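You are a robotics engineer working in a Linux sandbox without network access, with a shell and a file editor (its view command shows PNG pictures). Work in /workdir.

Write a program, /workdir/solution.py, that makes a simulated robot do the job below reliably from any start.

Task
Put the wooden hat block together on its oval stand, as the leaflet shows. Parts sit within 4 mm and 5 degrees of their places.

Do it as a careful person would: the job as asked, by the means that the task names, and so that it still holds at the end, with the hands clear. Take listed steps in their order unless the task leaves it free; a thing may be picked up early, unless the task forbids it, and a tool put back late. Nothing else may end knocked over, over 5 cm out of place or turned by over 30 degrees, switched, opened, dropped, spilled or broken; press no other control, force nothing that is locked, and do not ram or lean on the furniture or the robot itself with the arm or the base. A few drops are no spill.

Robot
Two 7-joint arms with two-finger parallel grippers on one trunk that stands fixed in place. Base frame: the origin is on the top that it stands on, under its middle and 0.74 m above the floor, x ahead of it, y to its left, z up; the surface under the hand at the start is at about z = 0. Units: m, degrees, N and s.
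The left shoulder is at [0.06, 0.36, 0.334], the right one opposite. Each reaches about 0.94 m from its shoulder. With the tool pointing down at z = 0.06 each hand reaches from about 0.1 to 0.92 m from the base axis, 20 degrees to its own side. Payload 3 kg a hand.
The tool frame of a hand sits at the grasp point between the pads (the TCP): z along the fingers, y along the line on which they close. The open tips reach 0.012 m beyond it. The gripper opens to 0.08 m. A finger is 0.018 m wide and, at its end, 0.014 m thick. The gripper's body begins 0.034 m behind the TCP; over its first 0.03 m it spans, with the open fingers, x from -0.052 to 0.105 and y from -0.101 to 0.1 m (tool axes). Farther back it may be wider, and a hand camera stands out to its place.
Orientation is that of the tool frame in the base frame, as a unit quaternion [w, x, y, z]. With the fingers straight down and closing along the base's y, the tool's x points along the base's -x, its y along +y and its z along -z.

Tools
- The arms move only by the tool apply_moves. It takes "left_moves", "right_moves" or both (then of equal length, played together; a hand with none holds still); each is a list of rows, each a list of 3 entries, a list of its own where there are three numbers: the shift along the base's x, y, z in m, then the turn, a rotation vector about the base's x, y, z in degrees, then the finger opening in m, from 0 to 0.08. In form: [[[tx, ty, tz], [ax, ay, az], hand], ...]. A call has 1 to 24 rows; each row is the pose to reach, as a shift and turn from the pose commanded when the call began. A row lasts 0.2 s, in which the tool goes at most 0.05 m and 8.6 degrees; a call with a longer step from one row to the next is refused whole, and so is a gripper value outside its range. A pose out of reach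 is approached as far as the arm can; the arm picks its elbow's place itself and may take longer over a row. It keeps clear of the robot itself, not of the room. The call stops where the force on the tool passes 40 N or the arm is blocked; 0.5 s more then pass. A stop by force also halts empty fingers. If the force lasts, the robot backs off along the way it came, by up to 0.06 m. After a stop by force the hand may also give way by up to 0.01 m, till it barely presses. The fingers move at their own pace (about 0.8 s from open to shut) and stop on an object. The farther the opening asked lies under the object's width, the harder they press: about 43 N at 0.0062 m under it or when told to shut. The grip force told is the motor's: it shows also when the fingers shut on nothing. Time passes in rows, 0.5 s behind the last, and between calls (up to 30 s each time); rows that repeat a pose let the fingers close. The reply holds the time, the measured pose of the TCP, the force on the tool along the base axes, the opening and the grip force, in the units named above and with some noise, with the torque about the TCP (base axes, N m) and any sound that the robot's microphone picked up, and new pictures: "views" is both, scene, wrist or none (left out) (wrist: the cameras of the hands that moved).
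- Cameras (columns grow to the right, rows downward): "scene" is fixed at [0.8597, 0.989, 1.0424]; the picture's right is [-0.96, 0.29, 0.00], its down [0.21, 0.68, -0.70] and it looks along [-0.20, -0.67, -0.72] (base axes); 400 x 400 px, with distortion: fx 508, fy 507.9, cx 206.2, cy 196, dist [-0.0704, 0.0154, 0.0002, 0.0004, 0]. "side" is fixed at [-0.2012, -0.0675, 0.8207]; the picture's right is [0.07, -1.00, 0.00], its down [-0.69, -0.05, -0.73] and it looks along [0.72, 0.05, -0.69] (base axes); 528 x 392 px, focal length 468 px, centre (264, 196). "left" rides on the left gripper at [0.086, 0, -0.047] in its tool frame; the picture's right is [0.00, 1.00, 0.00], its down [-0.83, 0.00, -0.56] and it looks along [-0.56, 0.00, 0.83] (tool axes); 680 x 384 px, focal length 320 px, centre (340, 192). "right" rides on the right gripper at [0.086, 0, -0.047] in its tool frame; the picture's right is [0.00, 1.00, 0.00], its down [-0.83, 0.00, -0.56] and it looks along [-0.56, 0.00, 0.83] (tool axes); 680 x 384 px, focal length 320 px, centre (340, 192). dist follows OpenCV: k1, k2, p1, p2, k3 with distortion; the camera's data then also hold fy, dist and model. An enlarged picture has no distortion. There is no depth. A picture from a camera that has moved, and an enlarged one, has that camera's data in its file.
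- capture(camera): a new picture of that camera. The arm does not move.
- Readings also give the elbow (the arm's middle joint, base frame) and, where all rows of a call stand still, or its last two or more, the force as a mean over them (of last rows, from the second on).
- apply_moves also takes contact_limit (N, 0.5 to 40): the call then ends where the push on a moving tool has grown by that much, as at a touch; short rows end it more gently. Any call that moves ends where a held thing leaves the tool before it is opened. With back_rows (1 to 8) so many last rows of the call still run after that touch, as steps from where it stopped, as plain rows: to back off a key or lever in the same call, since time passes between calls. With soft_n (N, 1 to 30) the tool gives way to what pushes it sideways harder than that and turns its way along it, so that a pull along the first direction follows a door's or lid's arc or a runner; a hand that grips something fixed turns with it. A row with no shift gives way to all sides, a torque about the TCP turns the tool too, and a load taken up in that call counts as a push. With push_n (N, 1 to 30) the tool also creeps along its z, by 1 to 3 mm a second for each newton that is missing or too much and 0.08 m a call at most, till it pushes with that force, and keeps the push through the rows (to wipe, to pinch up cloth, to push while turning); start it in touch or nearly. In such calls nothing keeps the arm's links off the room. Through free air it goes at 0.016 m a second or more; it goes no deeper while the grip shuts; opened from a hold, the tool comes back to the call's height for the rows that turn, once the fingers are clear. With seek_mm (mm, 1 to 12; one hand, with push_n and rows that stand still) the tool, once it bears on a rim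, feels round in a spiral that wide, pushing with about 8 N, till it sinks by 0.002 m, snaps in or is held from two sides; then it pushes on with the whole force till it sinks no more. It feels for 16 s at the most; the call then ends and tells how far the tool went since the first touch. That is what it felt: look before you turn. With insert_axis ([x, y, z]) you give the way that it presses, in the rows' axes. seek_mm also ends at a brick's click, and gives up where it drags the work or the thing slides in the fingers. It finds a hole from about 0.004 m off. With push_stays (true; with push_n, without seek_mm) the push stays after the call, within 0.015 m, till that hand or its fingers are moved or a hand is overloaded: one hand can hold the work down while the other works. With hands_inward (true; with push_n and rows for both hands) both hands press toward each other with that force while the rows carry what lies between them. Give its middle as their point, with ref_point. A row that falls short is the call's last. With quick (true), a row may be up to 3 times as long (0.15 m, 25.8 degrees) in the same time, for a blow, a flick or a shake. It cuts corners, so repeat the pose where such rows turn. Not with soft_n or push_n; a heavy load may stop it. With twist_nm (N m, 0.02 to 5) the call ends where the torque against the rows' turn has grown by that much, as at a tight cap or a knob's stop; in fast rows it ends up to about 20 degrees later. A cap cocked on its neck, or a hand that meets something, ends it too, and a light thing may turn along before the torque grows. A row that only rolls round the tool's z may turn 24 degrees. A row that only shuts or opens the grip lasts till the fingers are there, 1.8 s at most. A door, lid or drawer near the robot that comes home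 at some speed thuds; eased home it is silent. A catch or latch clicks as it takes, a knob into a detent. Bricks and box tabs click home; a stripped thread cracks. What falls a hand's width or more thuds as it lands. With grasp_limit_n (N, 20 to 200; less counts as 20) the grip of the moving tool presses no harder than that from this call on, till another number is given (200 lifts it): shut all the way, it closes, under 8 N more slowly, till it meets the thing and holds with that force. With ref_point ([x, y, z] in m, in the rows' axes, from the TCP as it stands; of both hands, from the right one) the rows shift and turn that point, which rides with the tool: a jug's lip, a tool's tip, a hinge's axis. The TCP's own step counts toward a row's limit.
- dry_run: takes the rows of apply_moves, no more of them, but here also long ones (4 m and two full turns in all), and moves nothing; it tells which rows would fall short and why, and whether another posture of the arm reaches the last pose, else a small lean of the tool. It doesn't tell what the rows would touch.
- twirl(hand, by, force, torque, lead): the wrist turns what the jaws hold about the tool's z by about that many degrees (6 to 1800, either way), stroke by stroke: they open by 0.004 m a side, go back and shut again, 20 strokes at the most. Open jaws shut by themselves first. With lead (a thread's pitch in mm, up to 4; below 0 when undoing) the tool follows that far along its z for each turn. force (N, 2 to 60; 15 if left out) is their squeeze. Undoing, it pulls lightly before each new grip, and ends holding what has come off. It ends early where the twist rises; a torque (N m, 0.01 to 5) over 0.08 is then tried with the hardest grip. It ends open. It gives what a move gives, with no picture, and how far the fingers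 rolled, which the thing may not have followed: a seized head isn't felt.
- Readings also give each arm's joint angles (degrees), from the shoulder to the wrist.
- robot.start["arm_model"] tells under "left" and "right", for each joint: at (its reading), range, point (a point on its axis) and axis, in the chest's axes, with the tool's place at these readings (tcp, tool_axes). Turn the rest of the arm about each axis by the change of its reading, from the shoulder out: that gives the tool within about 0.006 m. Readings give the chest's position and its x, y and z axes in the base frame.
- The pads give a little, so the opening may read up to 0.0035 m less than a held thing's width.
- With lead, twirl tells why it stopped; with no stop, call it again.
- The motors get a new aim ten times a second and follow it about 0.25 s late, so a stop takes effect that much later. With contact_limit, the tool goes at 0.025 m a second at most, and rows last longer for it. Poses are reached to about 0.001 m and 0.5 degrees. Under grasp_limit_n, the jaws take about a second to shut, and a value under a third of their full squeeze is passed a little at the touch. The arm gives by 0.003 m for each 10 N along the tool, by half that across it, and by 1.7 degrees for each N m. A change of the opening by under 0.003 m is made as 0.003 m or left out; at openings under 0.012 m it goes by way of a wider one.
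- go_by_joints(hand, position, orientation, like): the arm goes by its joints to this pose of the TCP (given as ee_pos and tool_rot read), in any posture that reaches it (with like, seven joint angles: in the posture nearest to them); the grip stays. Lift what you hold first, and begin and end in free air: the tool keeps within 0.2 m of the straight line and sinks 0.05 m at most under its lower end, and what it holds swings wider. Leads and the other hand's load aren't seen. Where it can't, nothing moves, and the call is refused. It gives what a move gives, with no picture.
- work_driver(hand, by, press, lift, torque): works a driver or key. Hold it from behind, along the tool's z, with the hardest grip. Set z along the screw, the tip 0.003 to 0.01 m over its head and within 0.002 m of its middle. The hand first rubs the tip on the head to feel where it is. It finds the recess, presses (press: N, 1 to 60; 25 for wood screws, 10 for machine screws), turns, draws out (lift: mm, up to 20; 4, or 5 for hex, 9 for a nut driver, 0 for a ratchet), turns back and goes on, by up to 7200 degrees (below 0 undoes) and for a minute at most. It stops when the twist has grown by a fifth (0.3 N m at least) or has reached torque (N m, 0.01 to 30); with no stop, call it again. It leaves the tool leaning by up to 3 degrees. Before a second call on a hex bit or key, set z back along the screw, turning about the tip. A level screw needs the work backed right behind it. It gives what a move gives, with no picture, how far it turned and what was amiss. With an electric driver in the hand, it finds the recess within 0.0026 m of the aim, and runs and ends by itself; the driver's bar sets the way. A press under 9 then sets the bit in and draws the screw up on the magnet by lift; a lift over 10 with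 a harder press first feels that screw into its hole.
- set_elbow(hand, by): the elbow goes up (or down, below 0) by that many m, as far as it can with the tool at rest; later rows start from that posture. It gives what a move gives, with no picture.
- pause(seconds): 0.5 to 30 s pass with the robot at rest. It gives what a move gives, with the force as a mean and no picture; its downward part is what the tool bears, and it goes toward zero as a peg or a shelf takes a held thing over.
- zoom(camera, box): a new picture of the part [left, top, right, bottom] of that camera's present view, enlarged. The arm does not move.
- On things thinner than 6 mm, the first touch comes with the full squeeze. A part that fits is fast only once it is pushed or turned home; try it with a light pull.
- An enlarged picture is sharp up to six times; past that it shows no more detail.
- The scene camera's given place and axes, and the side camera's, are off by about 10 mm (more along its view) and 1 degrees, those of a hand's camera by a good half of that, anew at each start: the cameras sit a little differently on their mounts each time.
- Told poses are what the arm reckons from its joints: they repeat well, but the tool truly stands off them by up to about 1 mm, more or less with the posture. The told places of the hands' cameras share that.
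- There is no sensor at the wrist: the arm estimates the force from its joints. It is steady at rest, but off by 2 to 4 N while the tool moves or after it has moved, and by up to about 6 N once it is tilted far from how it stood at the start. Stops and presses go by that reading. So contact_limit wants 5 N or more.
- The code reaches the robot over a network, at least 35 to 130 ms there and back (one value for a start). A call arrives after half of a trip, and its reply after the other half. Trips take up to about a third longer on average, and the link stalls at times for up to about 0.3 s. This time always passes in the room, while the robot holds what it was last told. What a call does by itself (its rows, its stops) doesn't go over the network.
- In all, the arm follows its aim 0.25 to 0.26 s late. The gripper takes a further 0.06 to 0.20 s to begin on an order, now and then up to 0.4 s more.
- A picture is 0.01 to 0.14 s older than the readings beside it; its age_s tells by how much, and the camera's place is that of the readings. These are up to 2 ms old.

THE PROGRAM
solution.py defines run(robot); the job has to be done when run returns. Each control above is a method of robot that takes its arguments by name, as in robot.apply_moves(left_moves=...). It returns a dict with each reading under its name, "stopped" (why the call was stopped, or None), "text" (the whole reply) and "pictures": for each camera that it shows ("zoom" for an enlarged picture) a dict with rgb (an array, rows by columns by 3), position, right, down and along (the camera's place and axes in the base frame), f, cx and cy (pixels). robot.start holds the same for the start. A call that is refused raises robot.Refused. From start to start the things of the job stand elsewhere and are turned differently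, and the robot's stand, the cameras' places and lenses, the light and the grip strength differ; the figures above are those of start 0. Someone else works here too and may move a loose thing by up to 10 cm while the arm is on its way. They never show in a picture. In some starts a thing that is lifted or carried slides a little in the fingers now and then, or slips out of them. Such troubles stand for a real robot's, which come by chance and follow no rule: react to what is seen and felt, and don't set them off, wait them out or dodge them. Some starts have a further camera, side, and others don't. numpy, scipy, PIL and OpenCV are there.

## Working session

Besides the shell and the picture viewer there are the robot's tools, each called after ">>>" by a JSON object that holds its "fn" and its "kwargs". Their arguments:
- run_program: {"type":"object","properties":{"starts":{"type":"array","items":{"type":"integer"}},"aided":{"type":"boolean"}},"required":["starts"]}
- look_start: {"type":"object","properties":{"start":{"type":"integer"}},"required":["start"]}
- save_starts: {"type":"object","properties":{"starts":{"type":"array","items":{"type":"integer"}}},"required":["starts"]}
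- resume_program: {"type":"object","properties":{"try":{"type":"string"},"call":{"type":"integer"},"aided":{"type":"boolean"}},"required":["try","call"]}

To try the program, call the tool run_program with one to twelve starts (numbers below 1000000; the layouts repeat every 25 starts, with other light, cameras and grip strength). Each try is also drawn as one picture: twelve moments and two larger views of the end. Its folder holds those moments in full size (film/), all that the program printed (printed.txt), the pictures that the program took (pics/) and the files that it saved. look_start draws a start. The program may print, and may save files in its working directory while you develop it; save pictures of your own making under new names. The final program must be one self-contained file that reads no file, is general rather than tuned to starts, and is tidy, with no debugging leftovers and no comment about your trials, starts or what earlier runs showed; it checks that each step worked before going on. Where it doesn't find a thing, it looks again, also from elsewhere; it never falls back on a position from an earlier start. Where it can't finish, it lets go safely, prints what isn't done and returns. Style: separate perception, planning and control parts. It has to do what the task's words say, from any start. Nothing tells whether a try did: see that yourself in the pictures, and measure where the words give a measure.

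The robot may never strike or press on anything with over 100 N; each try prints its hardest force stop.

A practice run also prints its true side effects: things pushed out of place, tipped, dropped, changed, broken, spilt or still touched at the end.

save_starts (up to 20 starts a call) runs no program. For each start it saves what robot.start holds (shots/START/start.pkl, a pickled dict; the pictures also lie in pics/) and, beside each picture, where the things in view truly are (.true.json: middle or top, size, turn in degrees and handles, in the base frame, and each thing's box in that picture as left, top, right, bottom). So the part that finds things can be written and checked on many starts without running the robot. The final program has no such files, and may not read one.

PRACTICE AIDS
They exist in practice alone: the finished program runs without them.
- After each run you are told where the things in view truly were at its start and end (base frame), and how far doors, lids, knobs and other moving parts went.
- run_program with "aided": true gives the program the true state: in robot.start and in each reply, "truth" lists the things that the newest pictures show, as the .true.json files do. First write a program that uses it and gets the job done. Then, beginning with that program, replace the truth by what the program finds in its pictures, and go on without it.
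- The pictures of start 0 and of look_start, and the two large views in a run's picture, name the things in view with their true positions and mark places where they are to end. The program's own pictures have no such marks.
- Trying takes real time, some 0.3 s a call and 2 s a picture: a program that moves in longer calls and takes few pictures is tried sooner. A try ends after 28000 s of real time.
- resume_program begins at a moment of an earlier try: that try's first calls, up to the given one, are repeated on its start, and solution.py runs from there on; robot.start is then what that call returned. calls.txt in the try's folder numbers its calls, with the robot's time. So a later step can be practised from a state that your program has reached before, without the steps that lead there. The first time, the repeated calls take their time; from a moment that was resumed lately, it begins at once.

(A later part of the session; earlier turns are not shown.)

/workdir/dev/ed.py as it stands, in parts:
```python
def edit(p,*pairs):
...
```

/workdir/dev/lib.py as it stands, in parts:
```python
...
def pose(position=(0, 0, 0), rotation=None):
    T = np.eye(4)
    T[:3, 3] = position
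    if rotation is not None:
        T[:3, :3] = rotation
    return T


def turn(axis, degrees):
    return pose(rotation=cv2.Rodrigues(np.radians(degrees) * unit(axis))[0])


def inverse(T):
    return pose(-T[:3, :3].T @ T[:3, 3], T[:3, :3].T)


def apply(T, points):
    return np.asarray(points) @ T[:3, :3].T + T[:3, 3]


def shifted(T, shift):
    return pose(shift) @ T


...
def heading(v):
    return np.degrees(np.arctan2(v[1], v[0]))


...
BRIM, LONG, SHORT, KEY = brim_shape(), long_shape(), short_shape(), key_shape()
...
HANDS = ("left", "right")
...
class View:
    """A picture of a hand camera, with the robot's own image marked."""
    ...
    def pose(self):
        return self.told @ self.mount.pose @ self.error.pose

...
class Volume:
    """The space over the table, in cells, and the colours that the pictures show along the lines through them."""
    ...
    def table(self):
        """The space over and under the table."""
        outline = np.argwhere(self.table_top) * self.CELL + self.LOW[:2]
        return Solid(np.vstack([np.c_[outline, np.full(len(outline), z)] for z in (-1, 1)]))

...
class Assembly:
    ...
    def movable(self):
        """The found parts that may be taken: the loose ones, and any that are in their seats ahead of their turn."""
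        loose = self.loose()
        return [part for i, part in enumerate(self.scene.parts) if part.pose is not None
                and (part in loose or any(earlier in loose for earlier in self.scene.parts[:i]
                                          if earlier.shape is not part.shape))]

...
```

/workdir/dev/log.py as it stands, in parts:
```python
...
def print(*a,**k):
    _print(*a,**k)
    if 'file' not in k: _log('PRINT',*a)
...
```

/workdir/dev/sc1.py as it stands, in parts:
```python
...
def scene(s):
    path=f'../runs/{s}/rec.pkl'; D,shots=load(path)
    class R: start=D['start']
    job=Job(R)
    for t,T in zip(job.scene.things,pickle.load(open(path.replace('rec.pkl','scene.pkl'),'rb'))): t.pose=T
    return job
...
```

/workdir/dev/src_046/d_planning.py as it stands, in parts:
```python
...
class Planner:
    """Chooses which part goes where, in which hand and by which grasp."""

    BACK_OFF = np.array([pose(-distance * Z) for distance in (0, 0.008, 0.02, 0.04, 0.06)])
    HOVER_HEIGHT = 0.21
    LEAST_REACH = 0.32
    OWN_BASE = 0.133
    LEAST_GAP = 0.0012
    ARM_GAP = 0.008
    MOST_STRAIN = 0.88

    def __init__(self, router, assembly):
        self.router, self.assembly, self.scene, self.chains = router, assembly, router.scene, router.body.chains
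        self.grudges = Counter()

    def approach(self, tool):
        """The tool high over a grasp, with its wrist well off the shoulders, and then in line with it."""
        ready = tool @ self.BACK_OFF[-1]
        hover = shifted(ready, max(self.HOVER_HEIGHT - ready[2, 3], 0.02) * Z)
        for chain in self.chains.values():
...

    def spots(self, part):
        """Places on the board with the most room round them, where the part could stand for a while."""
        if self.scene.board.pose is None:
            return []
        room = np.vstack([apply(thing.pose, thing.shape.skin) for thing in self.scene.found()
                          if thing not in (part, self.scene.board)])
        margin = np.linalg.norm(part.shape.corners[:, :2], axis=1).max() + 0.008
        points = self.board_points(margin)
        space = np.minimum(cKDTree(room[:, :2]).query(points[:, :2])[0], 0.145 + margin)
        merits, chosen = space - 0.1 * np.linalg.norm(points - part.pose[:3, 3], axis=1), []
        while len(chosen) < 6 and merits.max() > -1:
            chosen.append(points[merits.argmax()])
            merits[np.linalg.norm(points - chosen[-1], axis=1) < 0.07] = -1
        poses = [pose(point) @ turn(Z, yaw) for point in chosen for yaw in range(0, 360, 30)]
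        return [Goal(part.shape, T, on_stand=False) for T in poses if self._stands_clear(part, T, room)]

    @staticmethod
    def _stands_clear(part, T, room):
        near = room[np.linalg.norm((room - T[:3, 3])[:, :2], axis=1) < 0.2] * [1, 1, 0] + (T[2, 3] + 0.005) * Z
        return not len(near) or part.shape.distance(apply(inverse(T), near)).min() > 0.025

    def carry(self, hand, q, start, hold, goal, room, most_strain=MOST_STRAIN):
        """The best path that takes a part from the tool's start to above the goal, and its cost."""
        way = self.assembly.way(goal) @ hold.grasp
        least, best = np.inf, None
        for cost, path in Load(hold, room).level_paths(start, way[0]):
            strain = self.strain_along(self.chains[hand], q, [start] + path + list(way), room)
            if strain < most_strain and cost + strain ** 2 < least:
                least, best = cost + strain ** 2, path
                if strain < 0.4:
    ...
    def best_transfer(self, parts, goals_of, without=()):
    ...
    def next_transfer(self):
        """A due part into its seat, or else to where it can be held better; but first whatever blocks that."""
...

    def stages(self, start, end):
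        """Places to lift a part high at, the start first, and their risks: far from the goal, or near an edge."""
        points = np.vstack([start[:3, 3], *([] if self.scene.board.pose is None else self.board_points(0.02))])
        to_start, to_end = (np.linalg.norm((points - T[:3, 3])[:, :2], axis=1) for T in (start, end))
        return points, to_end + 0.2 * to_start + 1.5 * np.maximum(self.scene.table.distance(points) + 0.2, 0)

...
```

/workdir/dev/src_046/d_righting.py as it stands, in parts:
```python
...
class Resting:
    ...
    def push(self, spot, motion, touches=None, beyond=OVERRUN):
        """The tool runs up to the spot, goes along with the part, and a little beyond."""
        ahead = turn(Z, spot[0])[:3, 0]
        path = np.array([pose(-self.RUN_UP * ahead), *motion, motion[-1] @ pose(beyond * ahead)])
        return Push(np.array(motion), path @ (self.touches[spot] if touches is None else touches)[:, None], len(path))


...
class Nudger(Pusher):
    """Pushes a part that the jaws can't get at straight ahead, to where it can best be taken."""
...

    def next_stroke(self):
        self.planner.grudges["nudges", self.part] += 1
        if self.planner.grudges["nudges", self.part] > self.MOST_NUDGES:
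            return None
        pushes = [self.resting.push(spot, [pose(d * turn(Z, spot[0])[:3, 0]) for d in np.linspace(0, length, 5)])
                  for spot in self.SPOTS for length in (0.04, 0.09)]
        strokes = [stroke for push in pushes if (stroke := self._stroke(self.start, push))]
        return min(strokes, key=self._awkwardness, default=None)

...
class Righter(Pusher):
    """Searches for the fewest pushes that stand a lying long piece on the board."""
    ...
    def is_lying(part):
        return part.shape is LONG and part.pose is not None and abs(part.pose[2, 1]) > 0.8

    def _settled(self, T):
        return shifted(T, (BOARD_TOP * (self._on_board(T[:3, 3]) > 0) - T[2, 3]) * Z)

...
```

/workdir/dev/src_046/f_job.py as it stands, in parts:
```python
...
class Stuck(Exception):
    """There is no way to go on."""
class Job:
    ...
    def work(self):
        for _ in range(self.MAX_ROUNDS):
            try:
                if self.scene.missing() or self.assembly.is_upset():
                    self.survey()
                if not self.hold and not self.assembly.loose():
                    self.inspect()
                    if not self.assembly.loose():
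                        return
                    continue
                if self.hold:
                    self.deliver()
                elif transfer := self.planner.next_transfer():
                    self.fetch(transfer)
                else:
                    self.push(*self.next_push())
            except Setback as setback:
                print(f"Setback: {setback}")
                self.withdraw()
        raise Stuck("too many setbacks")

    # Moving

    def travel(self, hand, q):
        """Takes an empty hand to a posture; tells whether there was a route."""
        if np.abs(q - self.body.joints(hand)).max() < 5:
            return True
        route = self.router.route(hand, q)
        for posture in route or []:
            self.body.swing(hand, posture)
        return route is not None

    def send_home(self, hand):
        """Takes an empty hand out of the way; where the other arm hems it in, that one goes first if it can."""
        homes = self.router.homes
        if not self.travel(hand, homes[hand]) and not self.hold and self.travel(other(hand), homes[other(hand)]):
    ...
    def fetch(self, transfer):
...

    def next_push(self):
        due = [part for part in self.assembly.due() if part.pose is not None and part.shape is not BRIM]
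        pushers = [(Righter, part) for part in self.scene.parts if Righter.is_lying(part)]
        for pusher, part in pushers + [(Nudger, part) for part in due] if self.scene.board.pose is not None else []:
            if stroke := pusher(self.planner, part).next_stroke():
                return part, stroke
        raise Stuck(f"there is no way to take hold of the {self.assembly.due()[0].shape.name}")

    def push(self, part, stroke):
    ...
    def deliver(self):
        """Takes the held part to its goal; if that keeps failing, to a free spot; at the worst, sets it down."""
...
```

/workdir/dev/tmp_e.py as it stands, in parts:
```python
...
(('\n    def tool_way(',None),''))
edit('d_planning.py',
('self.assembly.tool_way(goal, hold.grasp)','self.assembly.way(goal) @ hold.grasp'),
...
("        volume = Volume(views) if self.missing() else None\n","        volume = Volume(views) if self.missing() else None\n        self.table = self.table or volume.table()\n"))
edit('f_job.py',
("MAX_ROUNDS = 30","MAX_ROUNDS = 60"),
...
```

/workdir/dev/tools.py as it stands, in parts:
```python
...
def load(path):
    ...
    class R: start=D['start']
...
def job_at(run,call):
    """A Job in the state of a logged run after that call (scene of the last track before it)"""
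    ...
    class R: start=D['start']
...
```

View /workdir/runs/046_start49/film.png

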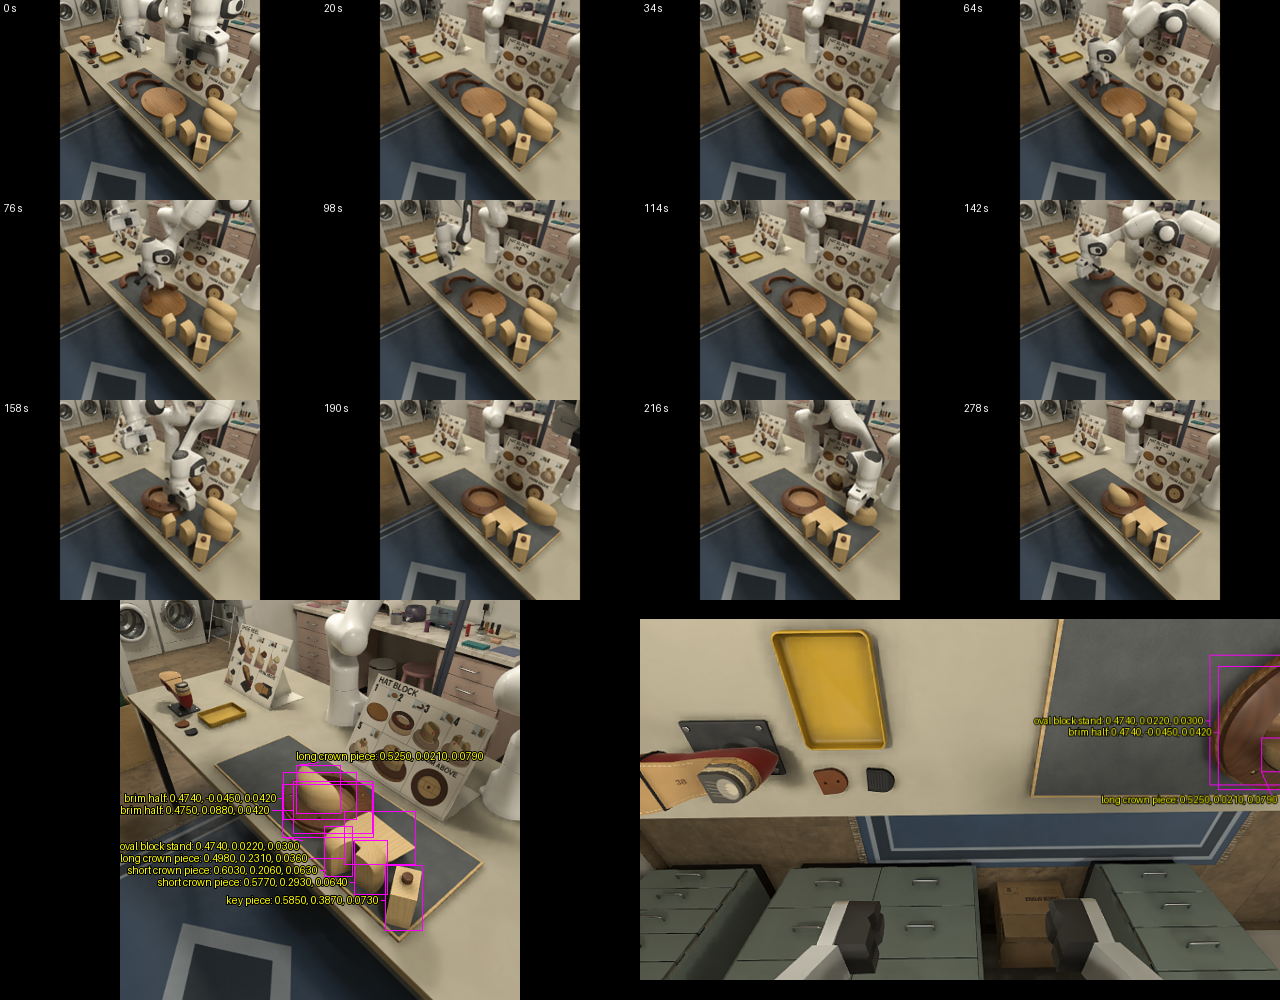

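```bash
cd /workdir/dev; export OMP_NUM_THREADS=1 OPENBLAS_NUM_THREADS=1; cat t9.py | head -30; python - <<'E'
from ed import edit
edit('d_planning.py',
('''    MOST_STRAIN = 0.88
''','''    MOST_STRAIN = 0.88
    PUSHING_ROOM = 0.3
'''),
('''    def spots(self, part):
        """Places on the board with the most room round them, where the part could stand for a while."""
''','''    def spots(self, part, allowed=None):
        """Places on the board with the most room round them, where the part could stand for a while."""
'''),
('''        merits, chosen = space - 0.1 * np.linalg.norm(points - part.pose[:3, 3], axis=1), []
''','''        merits, chosen = space - 0.1 * np.linalg.norm(points - part.pose[:3, 3], axis=1), []
        if allowed:
            merits[~allowed(points)] = -1
'''),
('''    def stages(self, start, end):
''','''    def next_clearing(self):
        """The loose part that is nearest to a due one goes well away from it, to make room for pushing that."""
        due = [part for part in self.assembly.due() if part.pose is not None]
        distance = cKDTree([apply(part.pose, part.shape.middle) for part in due]).query
        gaps = {part: distance(part.pose[:3, 3])[0] for part in self.assembly.movable() if part not in due}

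        def far_spots(part):
            return self.spots(part, lambda points: distance(points)[0] > self.PUSHING_ROOM + 0.02)

        near = sorted((part for part in gaps if gaps[part] < self.PUSHING_ROOM), key=gaps.get)
        return next(filter(None, (self.best_transfer([part], far_spots) for part in near)), None)

    def stages(self, start, end):
'''))
edit('f_job.py',
('''                if self.hold:
                    self.deliver()
                elif transfer := self.planner.next_transfer():
                    self.fetch(transfer)
                else:
                    self.push(*self.next_push())
            except''','''                self.take_step()
            except'''),
('''        raise Stuck("too many setbacks")
''','''        raise Stuck("too many setbacks")

    def take_step(self):
        if self.hold:
            self.deliver()
        elif transfer := self.planner.next_transfer():
            self.fetch(transfer)
        elif push := self.next_push(Righter, filter(Righter.is_lying, self.scene.parts)):
            self.push(*push)
        elif transfer := self.planner.next_clearing():
            self.fetch(transfer)
        elif push := self.next_push(Nudger, filter(Nudger.can_push, self.assembly.due())):
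            self.push(*push)
        else:
            raise Stuck(f"there is no way to take hold of the {self.assembly.due()[0].shape.name}")
'''),
('''    def next_push(self):
        due = [part for part in self.assembly.due() if part.pose is not None and part.shape is not BRIM]
        pushers = [(Righter, part) for part in self.scene.parts if Righter.is_lying(part)]
        for pusher, part in pushers + [(Nudger, part) for part in due] if self.scene.board.pose is not None else []:
            if stroke := pusher(self.planner, part).next_stroke():
                return part, stroke
        raise Stuck(f"there is no way to take hold of the {self.assembly.due()[0].shape.name}")
''','''    def next_push(self, pusher, parts):
        for part in parts if self.scene.board.pose is not None else []:
            if stroke := pusher(self.planner, part).next_stroke():
                return part, stroke
        return None
'''))
edit('d_righting.py',
('''    def next_stroke(self):
        self.planner.grudges["nudges"''','''    @staticmethod
    def can_push(part):
        return part.shape is not BRIM and part.pose is not None

    def next_stroke(self):
        self.planner.grudges["nudges"'''))
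E
python build.py; awk 'length>120' ../src/*.py; cat > t34.py <<'E'
from tools import *
import sys
def sim(job,seed,limit=40):
    rng=np.random.default_rng(seed); part=[p for p in job.scene.parts if Righter.is_lying(p)][0]
    for i in range(limit):
        t=time.time(); R=Righter(job.planner,part); s=R.next_stroke()
        print(f'({R.start[0,3]*100:.0f},{R.start[1,3]*100:.0f},{heading(R.start[:3,0]):.0f}){s.hand[0] if s else "-"}{time.time()-t:.0f}',end=' ',flush=True)
        if s is None:
            if tr:=job.planner.next_clearing():
                tr.part.pose=tr.goal.pose; print(f'[{tr.part.shape.name[:2]}>{tr.goal.pose[0,3]*100:.0f},{tr.goal.pose[1,3]*100:.0f}]',end=' '); continue
            if s:=Nudger(job.planner,part).next_stroke():
                part.pose=s.result; part.pose=shifted(part.pose,(R._settled(pose(apply(part.pose,.048*Z)))[2,3]-apply(part.pose,LONG.corners)[:,2].min())*Z); print('N',end=' '); continue
            break
        if len(s.arc): break
        end=s.result@inverse(R.resting.rest); loc=inverse(R.start)@end; yaw=heading(loc[:3,0]); crown=apply(inverse(R.start),s.tools[0,:3,3])[0]<-.06
        if len(s.tools)==6:
            if crown and abs(yaw)>5: end=end@pose((0,np.sign(yaw)*.01*abs(yaw)/36,0))@turn(Z,-yaw*rng.uniform(.12,.38))
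            end=end@pose(rng.normal(size=3)*[.003,.003,0])@turn(Z,rng.normal()*3)
        else: end=end@pose(rng.normal(size=3)*[0,.003,0])@pose((-.002,0,0))@turn(Z,rng.normal()*1.5)
        part.pose=R._settled(end)@R.resting.rest
    print('UP' if s and len(s.arc) else 'FAIL',i+1,flush=True)
def case(name):
    run,call=name.split(':'); job=job_at(run,int(call))
    D,shots=load(f'../runs/{run}/rec.pkl'); job.scene.table=Volume([View(x['pic'],job.scene.mounts[x['cam']],x['clouds']) for x in shots[:8]]).table()
    for h in HANDS: job.body.state[h+'_joint angles']=job.router.homes[h]
    return job
if __name__=='__main__': sim(case(sys.argv[1]),int(sys.argv[2]))
E
(timeout 560 python t34.py 046_start49:133 0 > o1.txt 2>&1 & timeout 560 python t34.py 046_start49:133 1 > o2.txt 2>&1; wait); cat o1.txt o2.txt
```

```text
from sc1 import *
import sys
def with_table(job,run):
    D,shots=load(f'../runs/{run}/rec.pkl')
    job.scene.table=Volume([View(x['pic'],job.scene.mounts[x['cam']],x['clouds']) for x in shots[:8]]).table()
    return job
def case(name):
    if name=='1':
        job=with_table(scene('011_start1'),'011_start1'); A=job.assembly
        part=[p for p in job.scene.parts if Righter.is_lying(p)][0]
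        for p,seat in zip(job.scene.parts[:2],A.seats[BRIM]): p.pose=job.scene.stand.pose@seat.pose
        [p for p in job.scene.parts if p.shape is LONG and p is not part][0].pose=job.scene.stand.pose@A.seats[LONG][0].pose
        return job
    run,call=name.split(':'); job=with_table(job_at(run,int(call)),run)
    import os
    if os.path.exists(f'../runs/{run}/x{call}.pkl'):
        for t,T in zip(job.scene.things,pickle.load(open(f'../runs/{run}/x{call}.pkl','rb'))[1]): t.pose=T
    return job
def simulate(job,part,verbose=True,noise=0,rng=np.random.default_rng(0)):
    o=''
    for i in range(16):
        t=time.time(); R=Righter(job.planner,part); s=R.next_stroke()
        if verbose and not i: print('berths',[T[:2,3].round(2).tolist() for e in R.edges for T in R._berths(*e)])
        if s is None: return o+f' NONE {time.time()-t:.0f}s'
        if verbose: print(R.start[:3,3],round(heading(R.start[:3,0])),s.hand,'tip' if len(s.arc) else len(s.tools),s.tools[0,:3,3],s.tools[0,:3,2].round(1),'->',s.tools[-1,:3,3],f'{time.time()-t:.0f}s',flush=True)
        o+=f'{s.hand[0]}{time.time()-t:.0f} '
        if len(s.arc): part.pose=s.result; return o+'UP '+str(bool(job.planner.best_transfer([part],job.planner.seats)))
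        m=apply(s.result,Lying.FOOT*Z); floor=BOARD_TOP*(R._on_board(m)>0)
        part.pose=shifted(s.result,(floor+.025-m[2])*Z)
        if noise and len(s.tools)==5: part.pose=spun(shifted(part.pose,rng.normal(size=3)*[.003,.003,0]),m,rng.normal()*4)
(49,23,172)-27 [sh>58,-23] (49,23,172)-55 [sh>36,-16] (49,23,172)r89 (52,24,-149)l11 (49,29,-147)l10 (46,34,-146)l10 (43,40,-149)r7 (45,42,-107)l7 (45,43,-90)l6 (45,49,-93)l5 UP 10
(49,23,172)-26 [sh>58,-23] (49,23,172)-56 [sh>36,-16] (49,23,172)r90 (52,23,-154)l15 (49,29,-152)l13 (46,34,-150)l9 (43,39,-149)r7 (45,41,-111)l8 (45,42,-92)r12 (43,45,-55)r6 (43,46,-94)l5 (44,48,-92)l5 UP 12
```

```bash
cd /workdir && ls runs | tail -12 && ls dev && wc -l src/* && cat src/f_job.py
```

```text
042_start44
043_start44
044_start42
045_start42
046_start47
046_start48
046_start49
046_start50
046_start52
046_start53
046_start54
046_start55
arc.sh
build.py
c8
e1.py
e2.py
e3.py
e4.py
e5.py
e6.py
e7.py
ed.py
fit1.py
fit2.py
fit3.py
ft.py
hook1.py
kin0.py
lc.sh
lg.sh
lib.py
log.py
mem.py
mk8.py
mkx.py
mont.py
o1.txt
o2.txt
pics.py
rec.py
sc1.py
shapes_fit.py
show.py
sol_016.py
src_016
src_019
src_022
src_033
src_036
src_037pre
src_038
src_039
src_041
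src_046
st1.py
sum.py
t1.py
t10.py
t11.py
t12.py
t13.py
t14.py
t15.py
t16.py
t17.py
t18.py
t19.py
t2.py
t20.py
t21.py
t22.py
t23.py
t24.py
t25.py
t26.py
t27.py
t28.py
t29.py
t3.py
t30.py
t31.py
t32.py
t33.py
t34.py
t4.py
t5.py
t6.py
t7.py
t8.py
t9.py
t_kin.py
tmp_a.py
tmp_e.py
tools.py
x1.py
x2.py
x3.py
x4.py
x_sc.py
xlib.py
   141 src/a_geometry.py
   295 src/b_models.py
   190 src/c_perception.py
   369 src/c_search.py
   168 src/d_grasps.py
   403 src/d_planning.py
   296 src/d_righting.py
    78 src/e_control.py
   387 src/f_job.py
  2327 total


# ======================================================================================
# Control: the job
# ======================================================================================

class Stuck(Exception):
    """There is no way to go on."""


class Job:
    """Fetches and seats one part after the other, and looks after every step."""

    MAX_ROUNDS = 90
    TRIES_PER_GOAL = 3
    TOUCH = 9.0
    BUMP = 12.0
    SHOVE = 15.0
    # The squeeze on a piece as it is tipped up: light while it would shove the board.
    SQUEEZES = np.interp(Lying.TIPPINGS, (15, 45), (8, 11))
    GIVE = 0.0002
    # The brim's holes have to slide over the pegs' tips, and the key between the crown pieces.
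    PRESS = {BRIM: 24.0, LONG: TOUCH, SHORT: TOUCH, KEY: 16.0}
    ON_PEGS = PEG_TOP - STAND_TOP - 0.005
    SHORT_OF_UPRIGHT = 0.004
    # Where else a part is tried, in its own frame, when it lands on something instead of going in.
    FEELERS = [(0, 0), (0, 0), (0, 0.0007), (0, -0.0007), (0.001, 0.0014), (-0.001, -0.0014), (0.0015, 0), (-0.0015, 0)]

    def __init__(self, robot):
        self.body, self.scene = Body(robot), Scene()
        self.assembly, self.router = Assembly(self.scene), Router(self.body, self.scene)
        self.planner = Planner(self.router, self.assembly)
        self.hold = self.goal = None

    def work(self):
        for _ in range(self.MAX_ROUNDS):
            try:
                if self.scene.missing() or self.assembly.is_upset():
                    self.survey()
                if not self.hold and not self.assembly.loose():
                    self.inspect()
                    if not self.assembly.loose():
                        return
                    continue
                self.take_step()
            except Setback as setback:
                print(f"Setback: {setback}")
                self.withdraw()
        raise Stuck("too many setbacks")

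    def take_step(self):
        if self.hold:
            self.deliver()
        elif transfer := self.planner.next_transfer():
            self.fetch(transfer)
        elif push := self.next_push(Righter, filter(Righter.is_lying, self.scene.parts)):
            self.push(*push)
        elif transfer := self.planner.next_clearing():
            self.fetch(transfer)
        elif push := self.next_push(Nudger, filter(Nudger.can_push, self.assembly.due())):
            self.push(*push)
        else:
            raise Stuck(f"there is no way to take hold of the {self.assembly.due()[0].shape.name}")

    # Moving

    def travel(self, hand, q):
        """Takes an empty hand to a posture; tells whether there was a route."""
        if np.abs(q - self.body.joints(hand)).max() < 5:
            return True
        route = self.router.route(hand, q)
        for posture in route or []:
            self.body.swing(hand, posture)
        return route is not None

    def send_home(self, hand):
        """Takes an empty hand out of the way; where the other arm hems it in, that one goes first if it can."""
        homes = self.router.homes
        if not self.travel(hand, homes[hand]) and not self.hold and self.travel(other(hand), homes[other(hand)]):
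            self.travel(hand, homes[hand])

    def move(self, hand, poses, **options):
        """Moves a hand, and the belief about what it holds; tells why it stopped early, if it did."""
        stopped = self.body.move(hand, poses, **options)
        if self.hold and self.hold.hand == hand:
            part = self.hold.part
            part.pose = self.body.tool(hand) @ inverse(self.hold.grasp)
            if self.body.width(hand) < self.hold.planned.width - 0.012:
                self.hold = None
                self.scene.lose(part)
                raise Setback(f"the {part.shape.name} slipped out of the fingers")
        return stopped

    def move_freely(self, hand, poses, **options):
        if stopped := self.move(hand, poses, **options):
            raise Setback(f"the {hand} hand met something: {stopped}")

    def withdraw(self):
        """Takes each hand that is down among the things straight up."""
        for hand in HANDS:
            tool, holds = self.body.tool(hand), self.hold and self.hold.hand == hand
            try:
                if holds:
                    self.move(hand, [shifted(tool, 0.02 * Z)])
                elif tool[2, 3] < Planner.HOVER_HEIGHT:
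                    self.move(hand, self.planner.approach(tool)[::-1])
            except Setback as setback:
                print(f"Setback: {setback}")

    # Looking

    def view(self, hand, of=None):
        picture = self.body.picture(hand, of)
        return View(picture, self.scene.mounts[hand], self.body.clouds("left") + self.body.clouds("right"))

    def track(self, views):
        """Updates the scene from the views, along with how the held part sits in the fingers."""
        found, hold = self.scene.found(), self.hold
        if hold:
            T = self.body.tool(hold.hand) @ inverse(hold.grasp)
            self.scene.assume(hold.part, T, Scene.in_hand(T, hold.grasp))
        self.scene.track(views, hold)
        if hold:
            hold.grasp = inverse(hold.part.pose) @ self.body.tool(hold.hand)
        return [thing for thing in found if thing.pose is None]

    def look(self, views):
        if gone := self.track(views):
            raise Setback(f"the {gone[0].shape.name} is no longer where it was")

    def tour(self, hand, again):
        postures, reached = self.body.chains[hand].postures(survey_poses(hand, again))
        views = [self.view(hand) for q in postures[reached] if self.travel(hand, q)]
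        self.send_home(hand)
        return views

    def survey(self):
        """Searches for the missing things from high up: where last seen, then everywhere, then from other places."""
        hands = [other(self.hold.hand)] if self.hold else HANDS
        for hand in hands:
            self.send_home(hand)
        near = [hand for hand in hands if self.scene.was_on_side(mirrored(hand, Y))]
        rounds = [(near, False), ([hand for hand in hands if hand not in near], False), (hands, True)]
        views, upset = [], self.assembly.is_upset()
        for group, again in (each for each in rounds if each[0]):
            views += [view for hand in group for view in self.tour(hand, again)]
            upset = upset and not self.scene.search_block(views, self.assembly.confirmed)
            if self.scene.found():
                self.track(views)
            self.scene.search(views, self.assembly.vacancies())
            if not self.scene.missing():
                break
        self.assembly.confirm()
        due = self.assembly.due()
        if self.scene.stand.pose is None or not self.hold and due and all(part.pose is None for part in due):
            raise Stuck("can't find the " + ", ".join(thing.shape.name for thing in self.scene.missing()))

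    def inspect(self):
        """Looks the finished block over from both sides."""
        views = []
        for hand in HANDS:
            self.send_home(hand)
        for hand in HANDS:
            points = self.block_points()
            if self.watch(hand, points):
                views.append(self.view(hand, points))
            self.send_home(hand)
        self.look(views)

    def block_points(self):
        return apply(self.scene.stand.pose, np.vstack([oval(0.135, 0.12, 0.02, 16), oval(0.08, 0.06, 0.13, 12)]))

    def watch(self, hand, points):
        return any(self.travel(hand, q) for q in self.router.watching(hand, points)[:6])

    # Fetching

    def fetch(self, transfer):
        hand, part, grasp = transfer.hand, transfer.part, transfer.grasp
        self.send_home(other(hand))
        self.planner.grudges[hand, grasp] += 0.5
        if not self.travel(hand, transfer.posture):
            raise Setback(f"the {hand} arm has no route to the {part.shape.name}")
        self.body.openings[hand] = grasp.entering
        planned = part.pose
        pick = self.checked_pick(transfer, planned)
        self.move_freely(hand, [self.planner.approach(pick)[1]], contact_limit=self.BUMP)
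        pick = self.checked_pick(transfer, planned)
        self.move_freely(hand, [self.planner.approach(pick)[1], pick], contact_limit=self.BUMP)
        self.body.set_opening(hand, 0.0)
        if not -0.007 < self.body.width(hand) - grasp.width < 0.004:
            self.body.set_opening(hand, grasp.entering)
            self.scene.lose(part)
            raise Setback(f"the fingers didn't close well on the {part.shape.name}")
        self.planner.grudges[hand, grasp] -= 0.5
        self.planner.grudges[part] += 1
        self.assembly.confirmed.pop(part, None)
        self.hold, self.goal = Hold(hand, part, grasp.pose, grasp), transfer.goal
        self.move_freely(hand, [shifted(self.body.tool(hand), 0.012 * Z)], step=0.006)
        self.look([self.view(hand)])

    def checked_pick(self, transfer, planned):
        """The tool's pose for the grasp after a fresh look, provided that things still lie as when it was planned."""
        hand, part, grasp = transfer.hand, transfer.part, transfer.grasp
        self.check_unmoved(hand, part, planned)
        pick = part.pose @ grasp.pose
        if not self.planner.has_room(self.router.room(hand, (part,)), [*self.planner.approach(pick), pick], grasp):
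            raise Setback(f"things round the {part.shape.name} have moved")
        return pick

    def check_unmoved(self, hand, part, planned):
        self.look([self.view(hand)])
        distance, angle = gap_between(planned, part.pose)
        if distance > 0.01 or angle > 8:
            raise Setback(f"the {part.shape.name} has moved")

    # Pushing what the jaws can't take

    def next_push(self, pusher, parts):
        for part in parts if self.scene.board.pose is not None else []:
            if stroke := pusher(self.planner, part).next_stroke():
                return part, stroke
        return None

    def push(self, part, stroke):
        """Makes the stroke; where that leaves the part has then to be seen."""
        hand, (run_up, *tools) = stroke.hand, stroke.tools
        self.send_home(other(hand))
        if not self.travel(hand, stroke.posture):
            raise Setback(f"the {hand} arm has no route to the {part.shape.name}")
        self.check_unmoved(hand, part, part.pose)
        self.body.set_opening(hand, 0.0)
        self.move_freely(hand, [self.planner.approach(run_up)[1], run_up], contact_limit=self.BUMP)
        self.move(hand, tools, step=0.005, contact_limit=self.TOUCH if len(stroke.arc) else self.SHOVE)
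        self.scene.assume(part, stroke.result, Scene.ANYHOW)
        if len(stroke.arc):
            self.tip_up(hand, part, stroke.arc, unit((tools[-1] - tools[-2])[:3, 3]))
        else:
            self.move(hand, [self.body.tool(hand) @ inverse(tools[0]) @ run_up])
        self.move_freely(hand, self.planner.approach(self.body.tool(hand))[::-1], step=0.015)
        self.body.set_opening(hand, FULL_OPENING)
        self.scene.lose(part)

    def tip_up(self, hand, part, arc, ahead):
        """Takes the crown up and over from where the piece was felt to bear on the edge.

        The last bit goes by sight: let go beyond upright, the piece would rock back over the edge.
        """
        along = np.cross(Z, ahead)
        axes = [np.array([along, turn(along, angle)[:3, :3] @ ahead]) for angle in Lying.TIPPINGS]
        steps = [0, 0, *range(len(arc))]
        for i, j in zip(steps, steps[1:]):
            offset = axes[i] @ (self.body.tool(hand) - arc[i])[:3, 3]
            offset += self.GIVE * (axes[i] @ self.body.force(hand) + (0, self.SQUEEZES[j]))
            if np.abs(offset).max() > 0.018 or self.move(hand, [shifted(arc[j], offset @ axes[j])], step=0.006):
                return
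        points = apply(part.pose, box_corners(LONG.low - 0.02, LONG.high + 0.02))
        watched = self.watch(other(hand), points)
        for _ in range(3):
            self.track([self.view(hand)] + ([self.view(other(hand), points)] if watched else []))
            if part.pose is None or part.flat:
                break
            beyond = ahead @ part.pose[:3, 2] * CROWN_TOP + self.SHORT_OF_UPRIGHT
            if not 0.002 < abs(beyond) < 0.03:
                break
            self.move(hand, [shifted(self.body.tool(hand), -beyond * ahead)], step=0.003)
        self.move(hand, [shifted(self.body.tool(hand), 0.01 * Z)], step=0.002)

    # Delivering

    def deliver(self):
        """Takes the held part to its goal; if that keeps failing, to a free spot; at the worst, sets it down."""
        hand, part = self.hold.hand, self.hold.part
        self.send_home(other(hand))
        self.hold.tries += 1
        goals = []
        if self.goal and self.hold.tries <= self.TRIES_PER_GOAL:
            goals = [self.goal] + (self.planner.seats(part) if self.goal.on_stand else [])
        goal, path = self.planner.delivery(self.hold, goals + self.planner.spots(part))
        if goal is None or self.hold.tries > 2 * self.TRIES_PER_GOAL:
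            self.planner.grudges[hand, self.hold.planned] += 2
            self.put_down()
            raise Setback(f"the {part.shape.name} can't be taken anywhere as it is held")
        self.goal = goal
        self.move_freely(hand, path, step=0.025)
        box = box_corners(part.shape.low, part.shape.high)
        points = np.vstack([apply(part.pose, box), apply(self.assembly.way(goal)[-1], box)])
        points = np.vstack([points, self.block_points()]) if goal.on_stand else points
        watched = self.watch(other(hand), points)

        def look():
            self.look([self.view(hand)] + ([self.view(other(hand), points)] if watched else []))

        self.lower(goal, look)
        self.release(part.pose if goal.on_stand else goal.pose)
        look()
        self.assembly.confirm()
        if goal.on_stand and not self.assembly.seat_of(part):
            raise Setback(f"the {part.shape.name} isn't in its seat")

    def bring(self, tool, touch):
        """Takes the holding hand to a pose, or till it touches something; tells how far above that it then is."""
        hand = self.hold.hand
        self.move(hand, [tool], contact_limit=touch)
        return self.body.tool(hand)[2, 3] - tool[2, 3]

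    def align(self, goal, look):
        """Brings the held part over its goal, till a look shows that it is there."""
        hold = self.hold
        for attempt in range(5):
            look()
            hover = self.assembly.way(goal)[0] @ hold.grasp
            distance, angle = gap_between(hold.part.pose, hover @ inverse(hold.grasp))
            if attempt and distance < 0.002 and angle < 1 or not goal.on_stand and distance < 0.005 and angle < 3:
                return
            level = shifted(hover, max(self.body.tool(hold.hand)[2, 3] - hover[2, 3], 0) * Z)
            self.move_freely(hold.hand, [level, hover], contact_limit=self.BUMP)
        self.goal = None
        raise Setback(f"the {hold.part.shape.name} won't stay over its place")

    def lower(self, goal, look):
        """Sets the held part down in its goal; where it lands on something, lifts it and tries again."""
        hand, shape = self.hold.hand, goal.shape
        slack, press = (0.003, self.PRESS[shape]) if goal.on_stand else (0.006, self.TOUCH)
        for feeler in self.FEELERS:
            self.align(goal, look)
            shift = self.assembly.way(goal)[-1][:3, :2] @ feeler
            hover, *steps, end = shifted(self.assembly.way(goal) @ self.hold.grasp, shift)
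            self.bring(hover, self.BUMP)
            went_in = all(self.bring(T, press) < slack for T in steps)
            if went_in and self.bring(shifted(end, -slack * Z), self.TOUCH) < 2.2 * slack:
                return
            if goal.on_stand and shape is BRIM and self.body.tool(hand)[2, 3] - end[2, 3] < self.ON_PEGS:
                return self.ease_down(end[2, 3])
            tool = self.body.tool(hand)
            self.move(hand, [shifted(tool, (hover[2, 3] - tool[2, 3]) * Z)], step=0.01)
        self.goal = None
        self.assembly.confirmed.clear()
        raise Setback(f"the {shape.name} won't go in")

    def ease_down(self, height):
        """Frees a brim half that binds on its pegs by gripping it anew; pulling it would lift the stand."""
        hand = self.hold.hand
        for _ in range(3):
            self.body.set_opening(hand, self.hold.planned.leaving)
            self.body.set_opening(hand, 0.0)
            tool = self.body.tool(hand)
            if self.bring(shifted(tool, (height - tool[2, 3]) * Z), self.PRESS[BRIM]) < 0.002:
                return

    def put_down(self):
        """Lowers the held part till it rests on whatever is under it, and lets go."""
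        hand, part = self.hold.hand, self.hold.part
        fall = apply(part.pose, part.shape.corners)[:, 2].min() + 0.01
        self.bring(shifted(self.body.tool(hand), -fall * Z), self.TOUCH)
        self.release(part.pose)
        self.scene.lose(part)

    def release(self, T):
        """Lets go of the part, which is then expected at T, and backs away."""
        hold, self.hold = self.hold, None
        self.scene.assume(hold.part, T, Scene.RELEASED)
        self.body.set_opening(hold.hand, hold.planned.leaving)
        self.move_freely(hold.hand, self.planner.approach(self.body.tool(hold.hand))[::-1], step=0.015)

    def finish(self):
        """Leaves both hands empty and clear of the things."""
        try:
            if self.hold:
                self.put_down()
            for hand in HANDS:
                self.send_home(hand)
        except Setback as setback:
            print(f"Setback: {setback}")
            self.withdraw()


def run(robot):
    job = Job(robot)
    try:
        job.work()
        outcome = "The hat block is put together."
    except Stuck as reason:
        outcome = f"Not done: {reason}. Not in place: " + ", ".join(part.shape.name for part in job.assembly.loose())
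    finally:
        job.finish()
    print(outcome)
```

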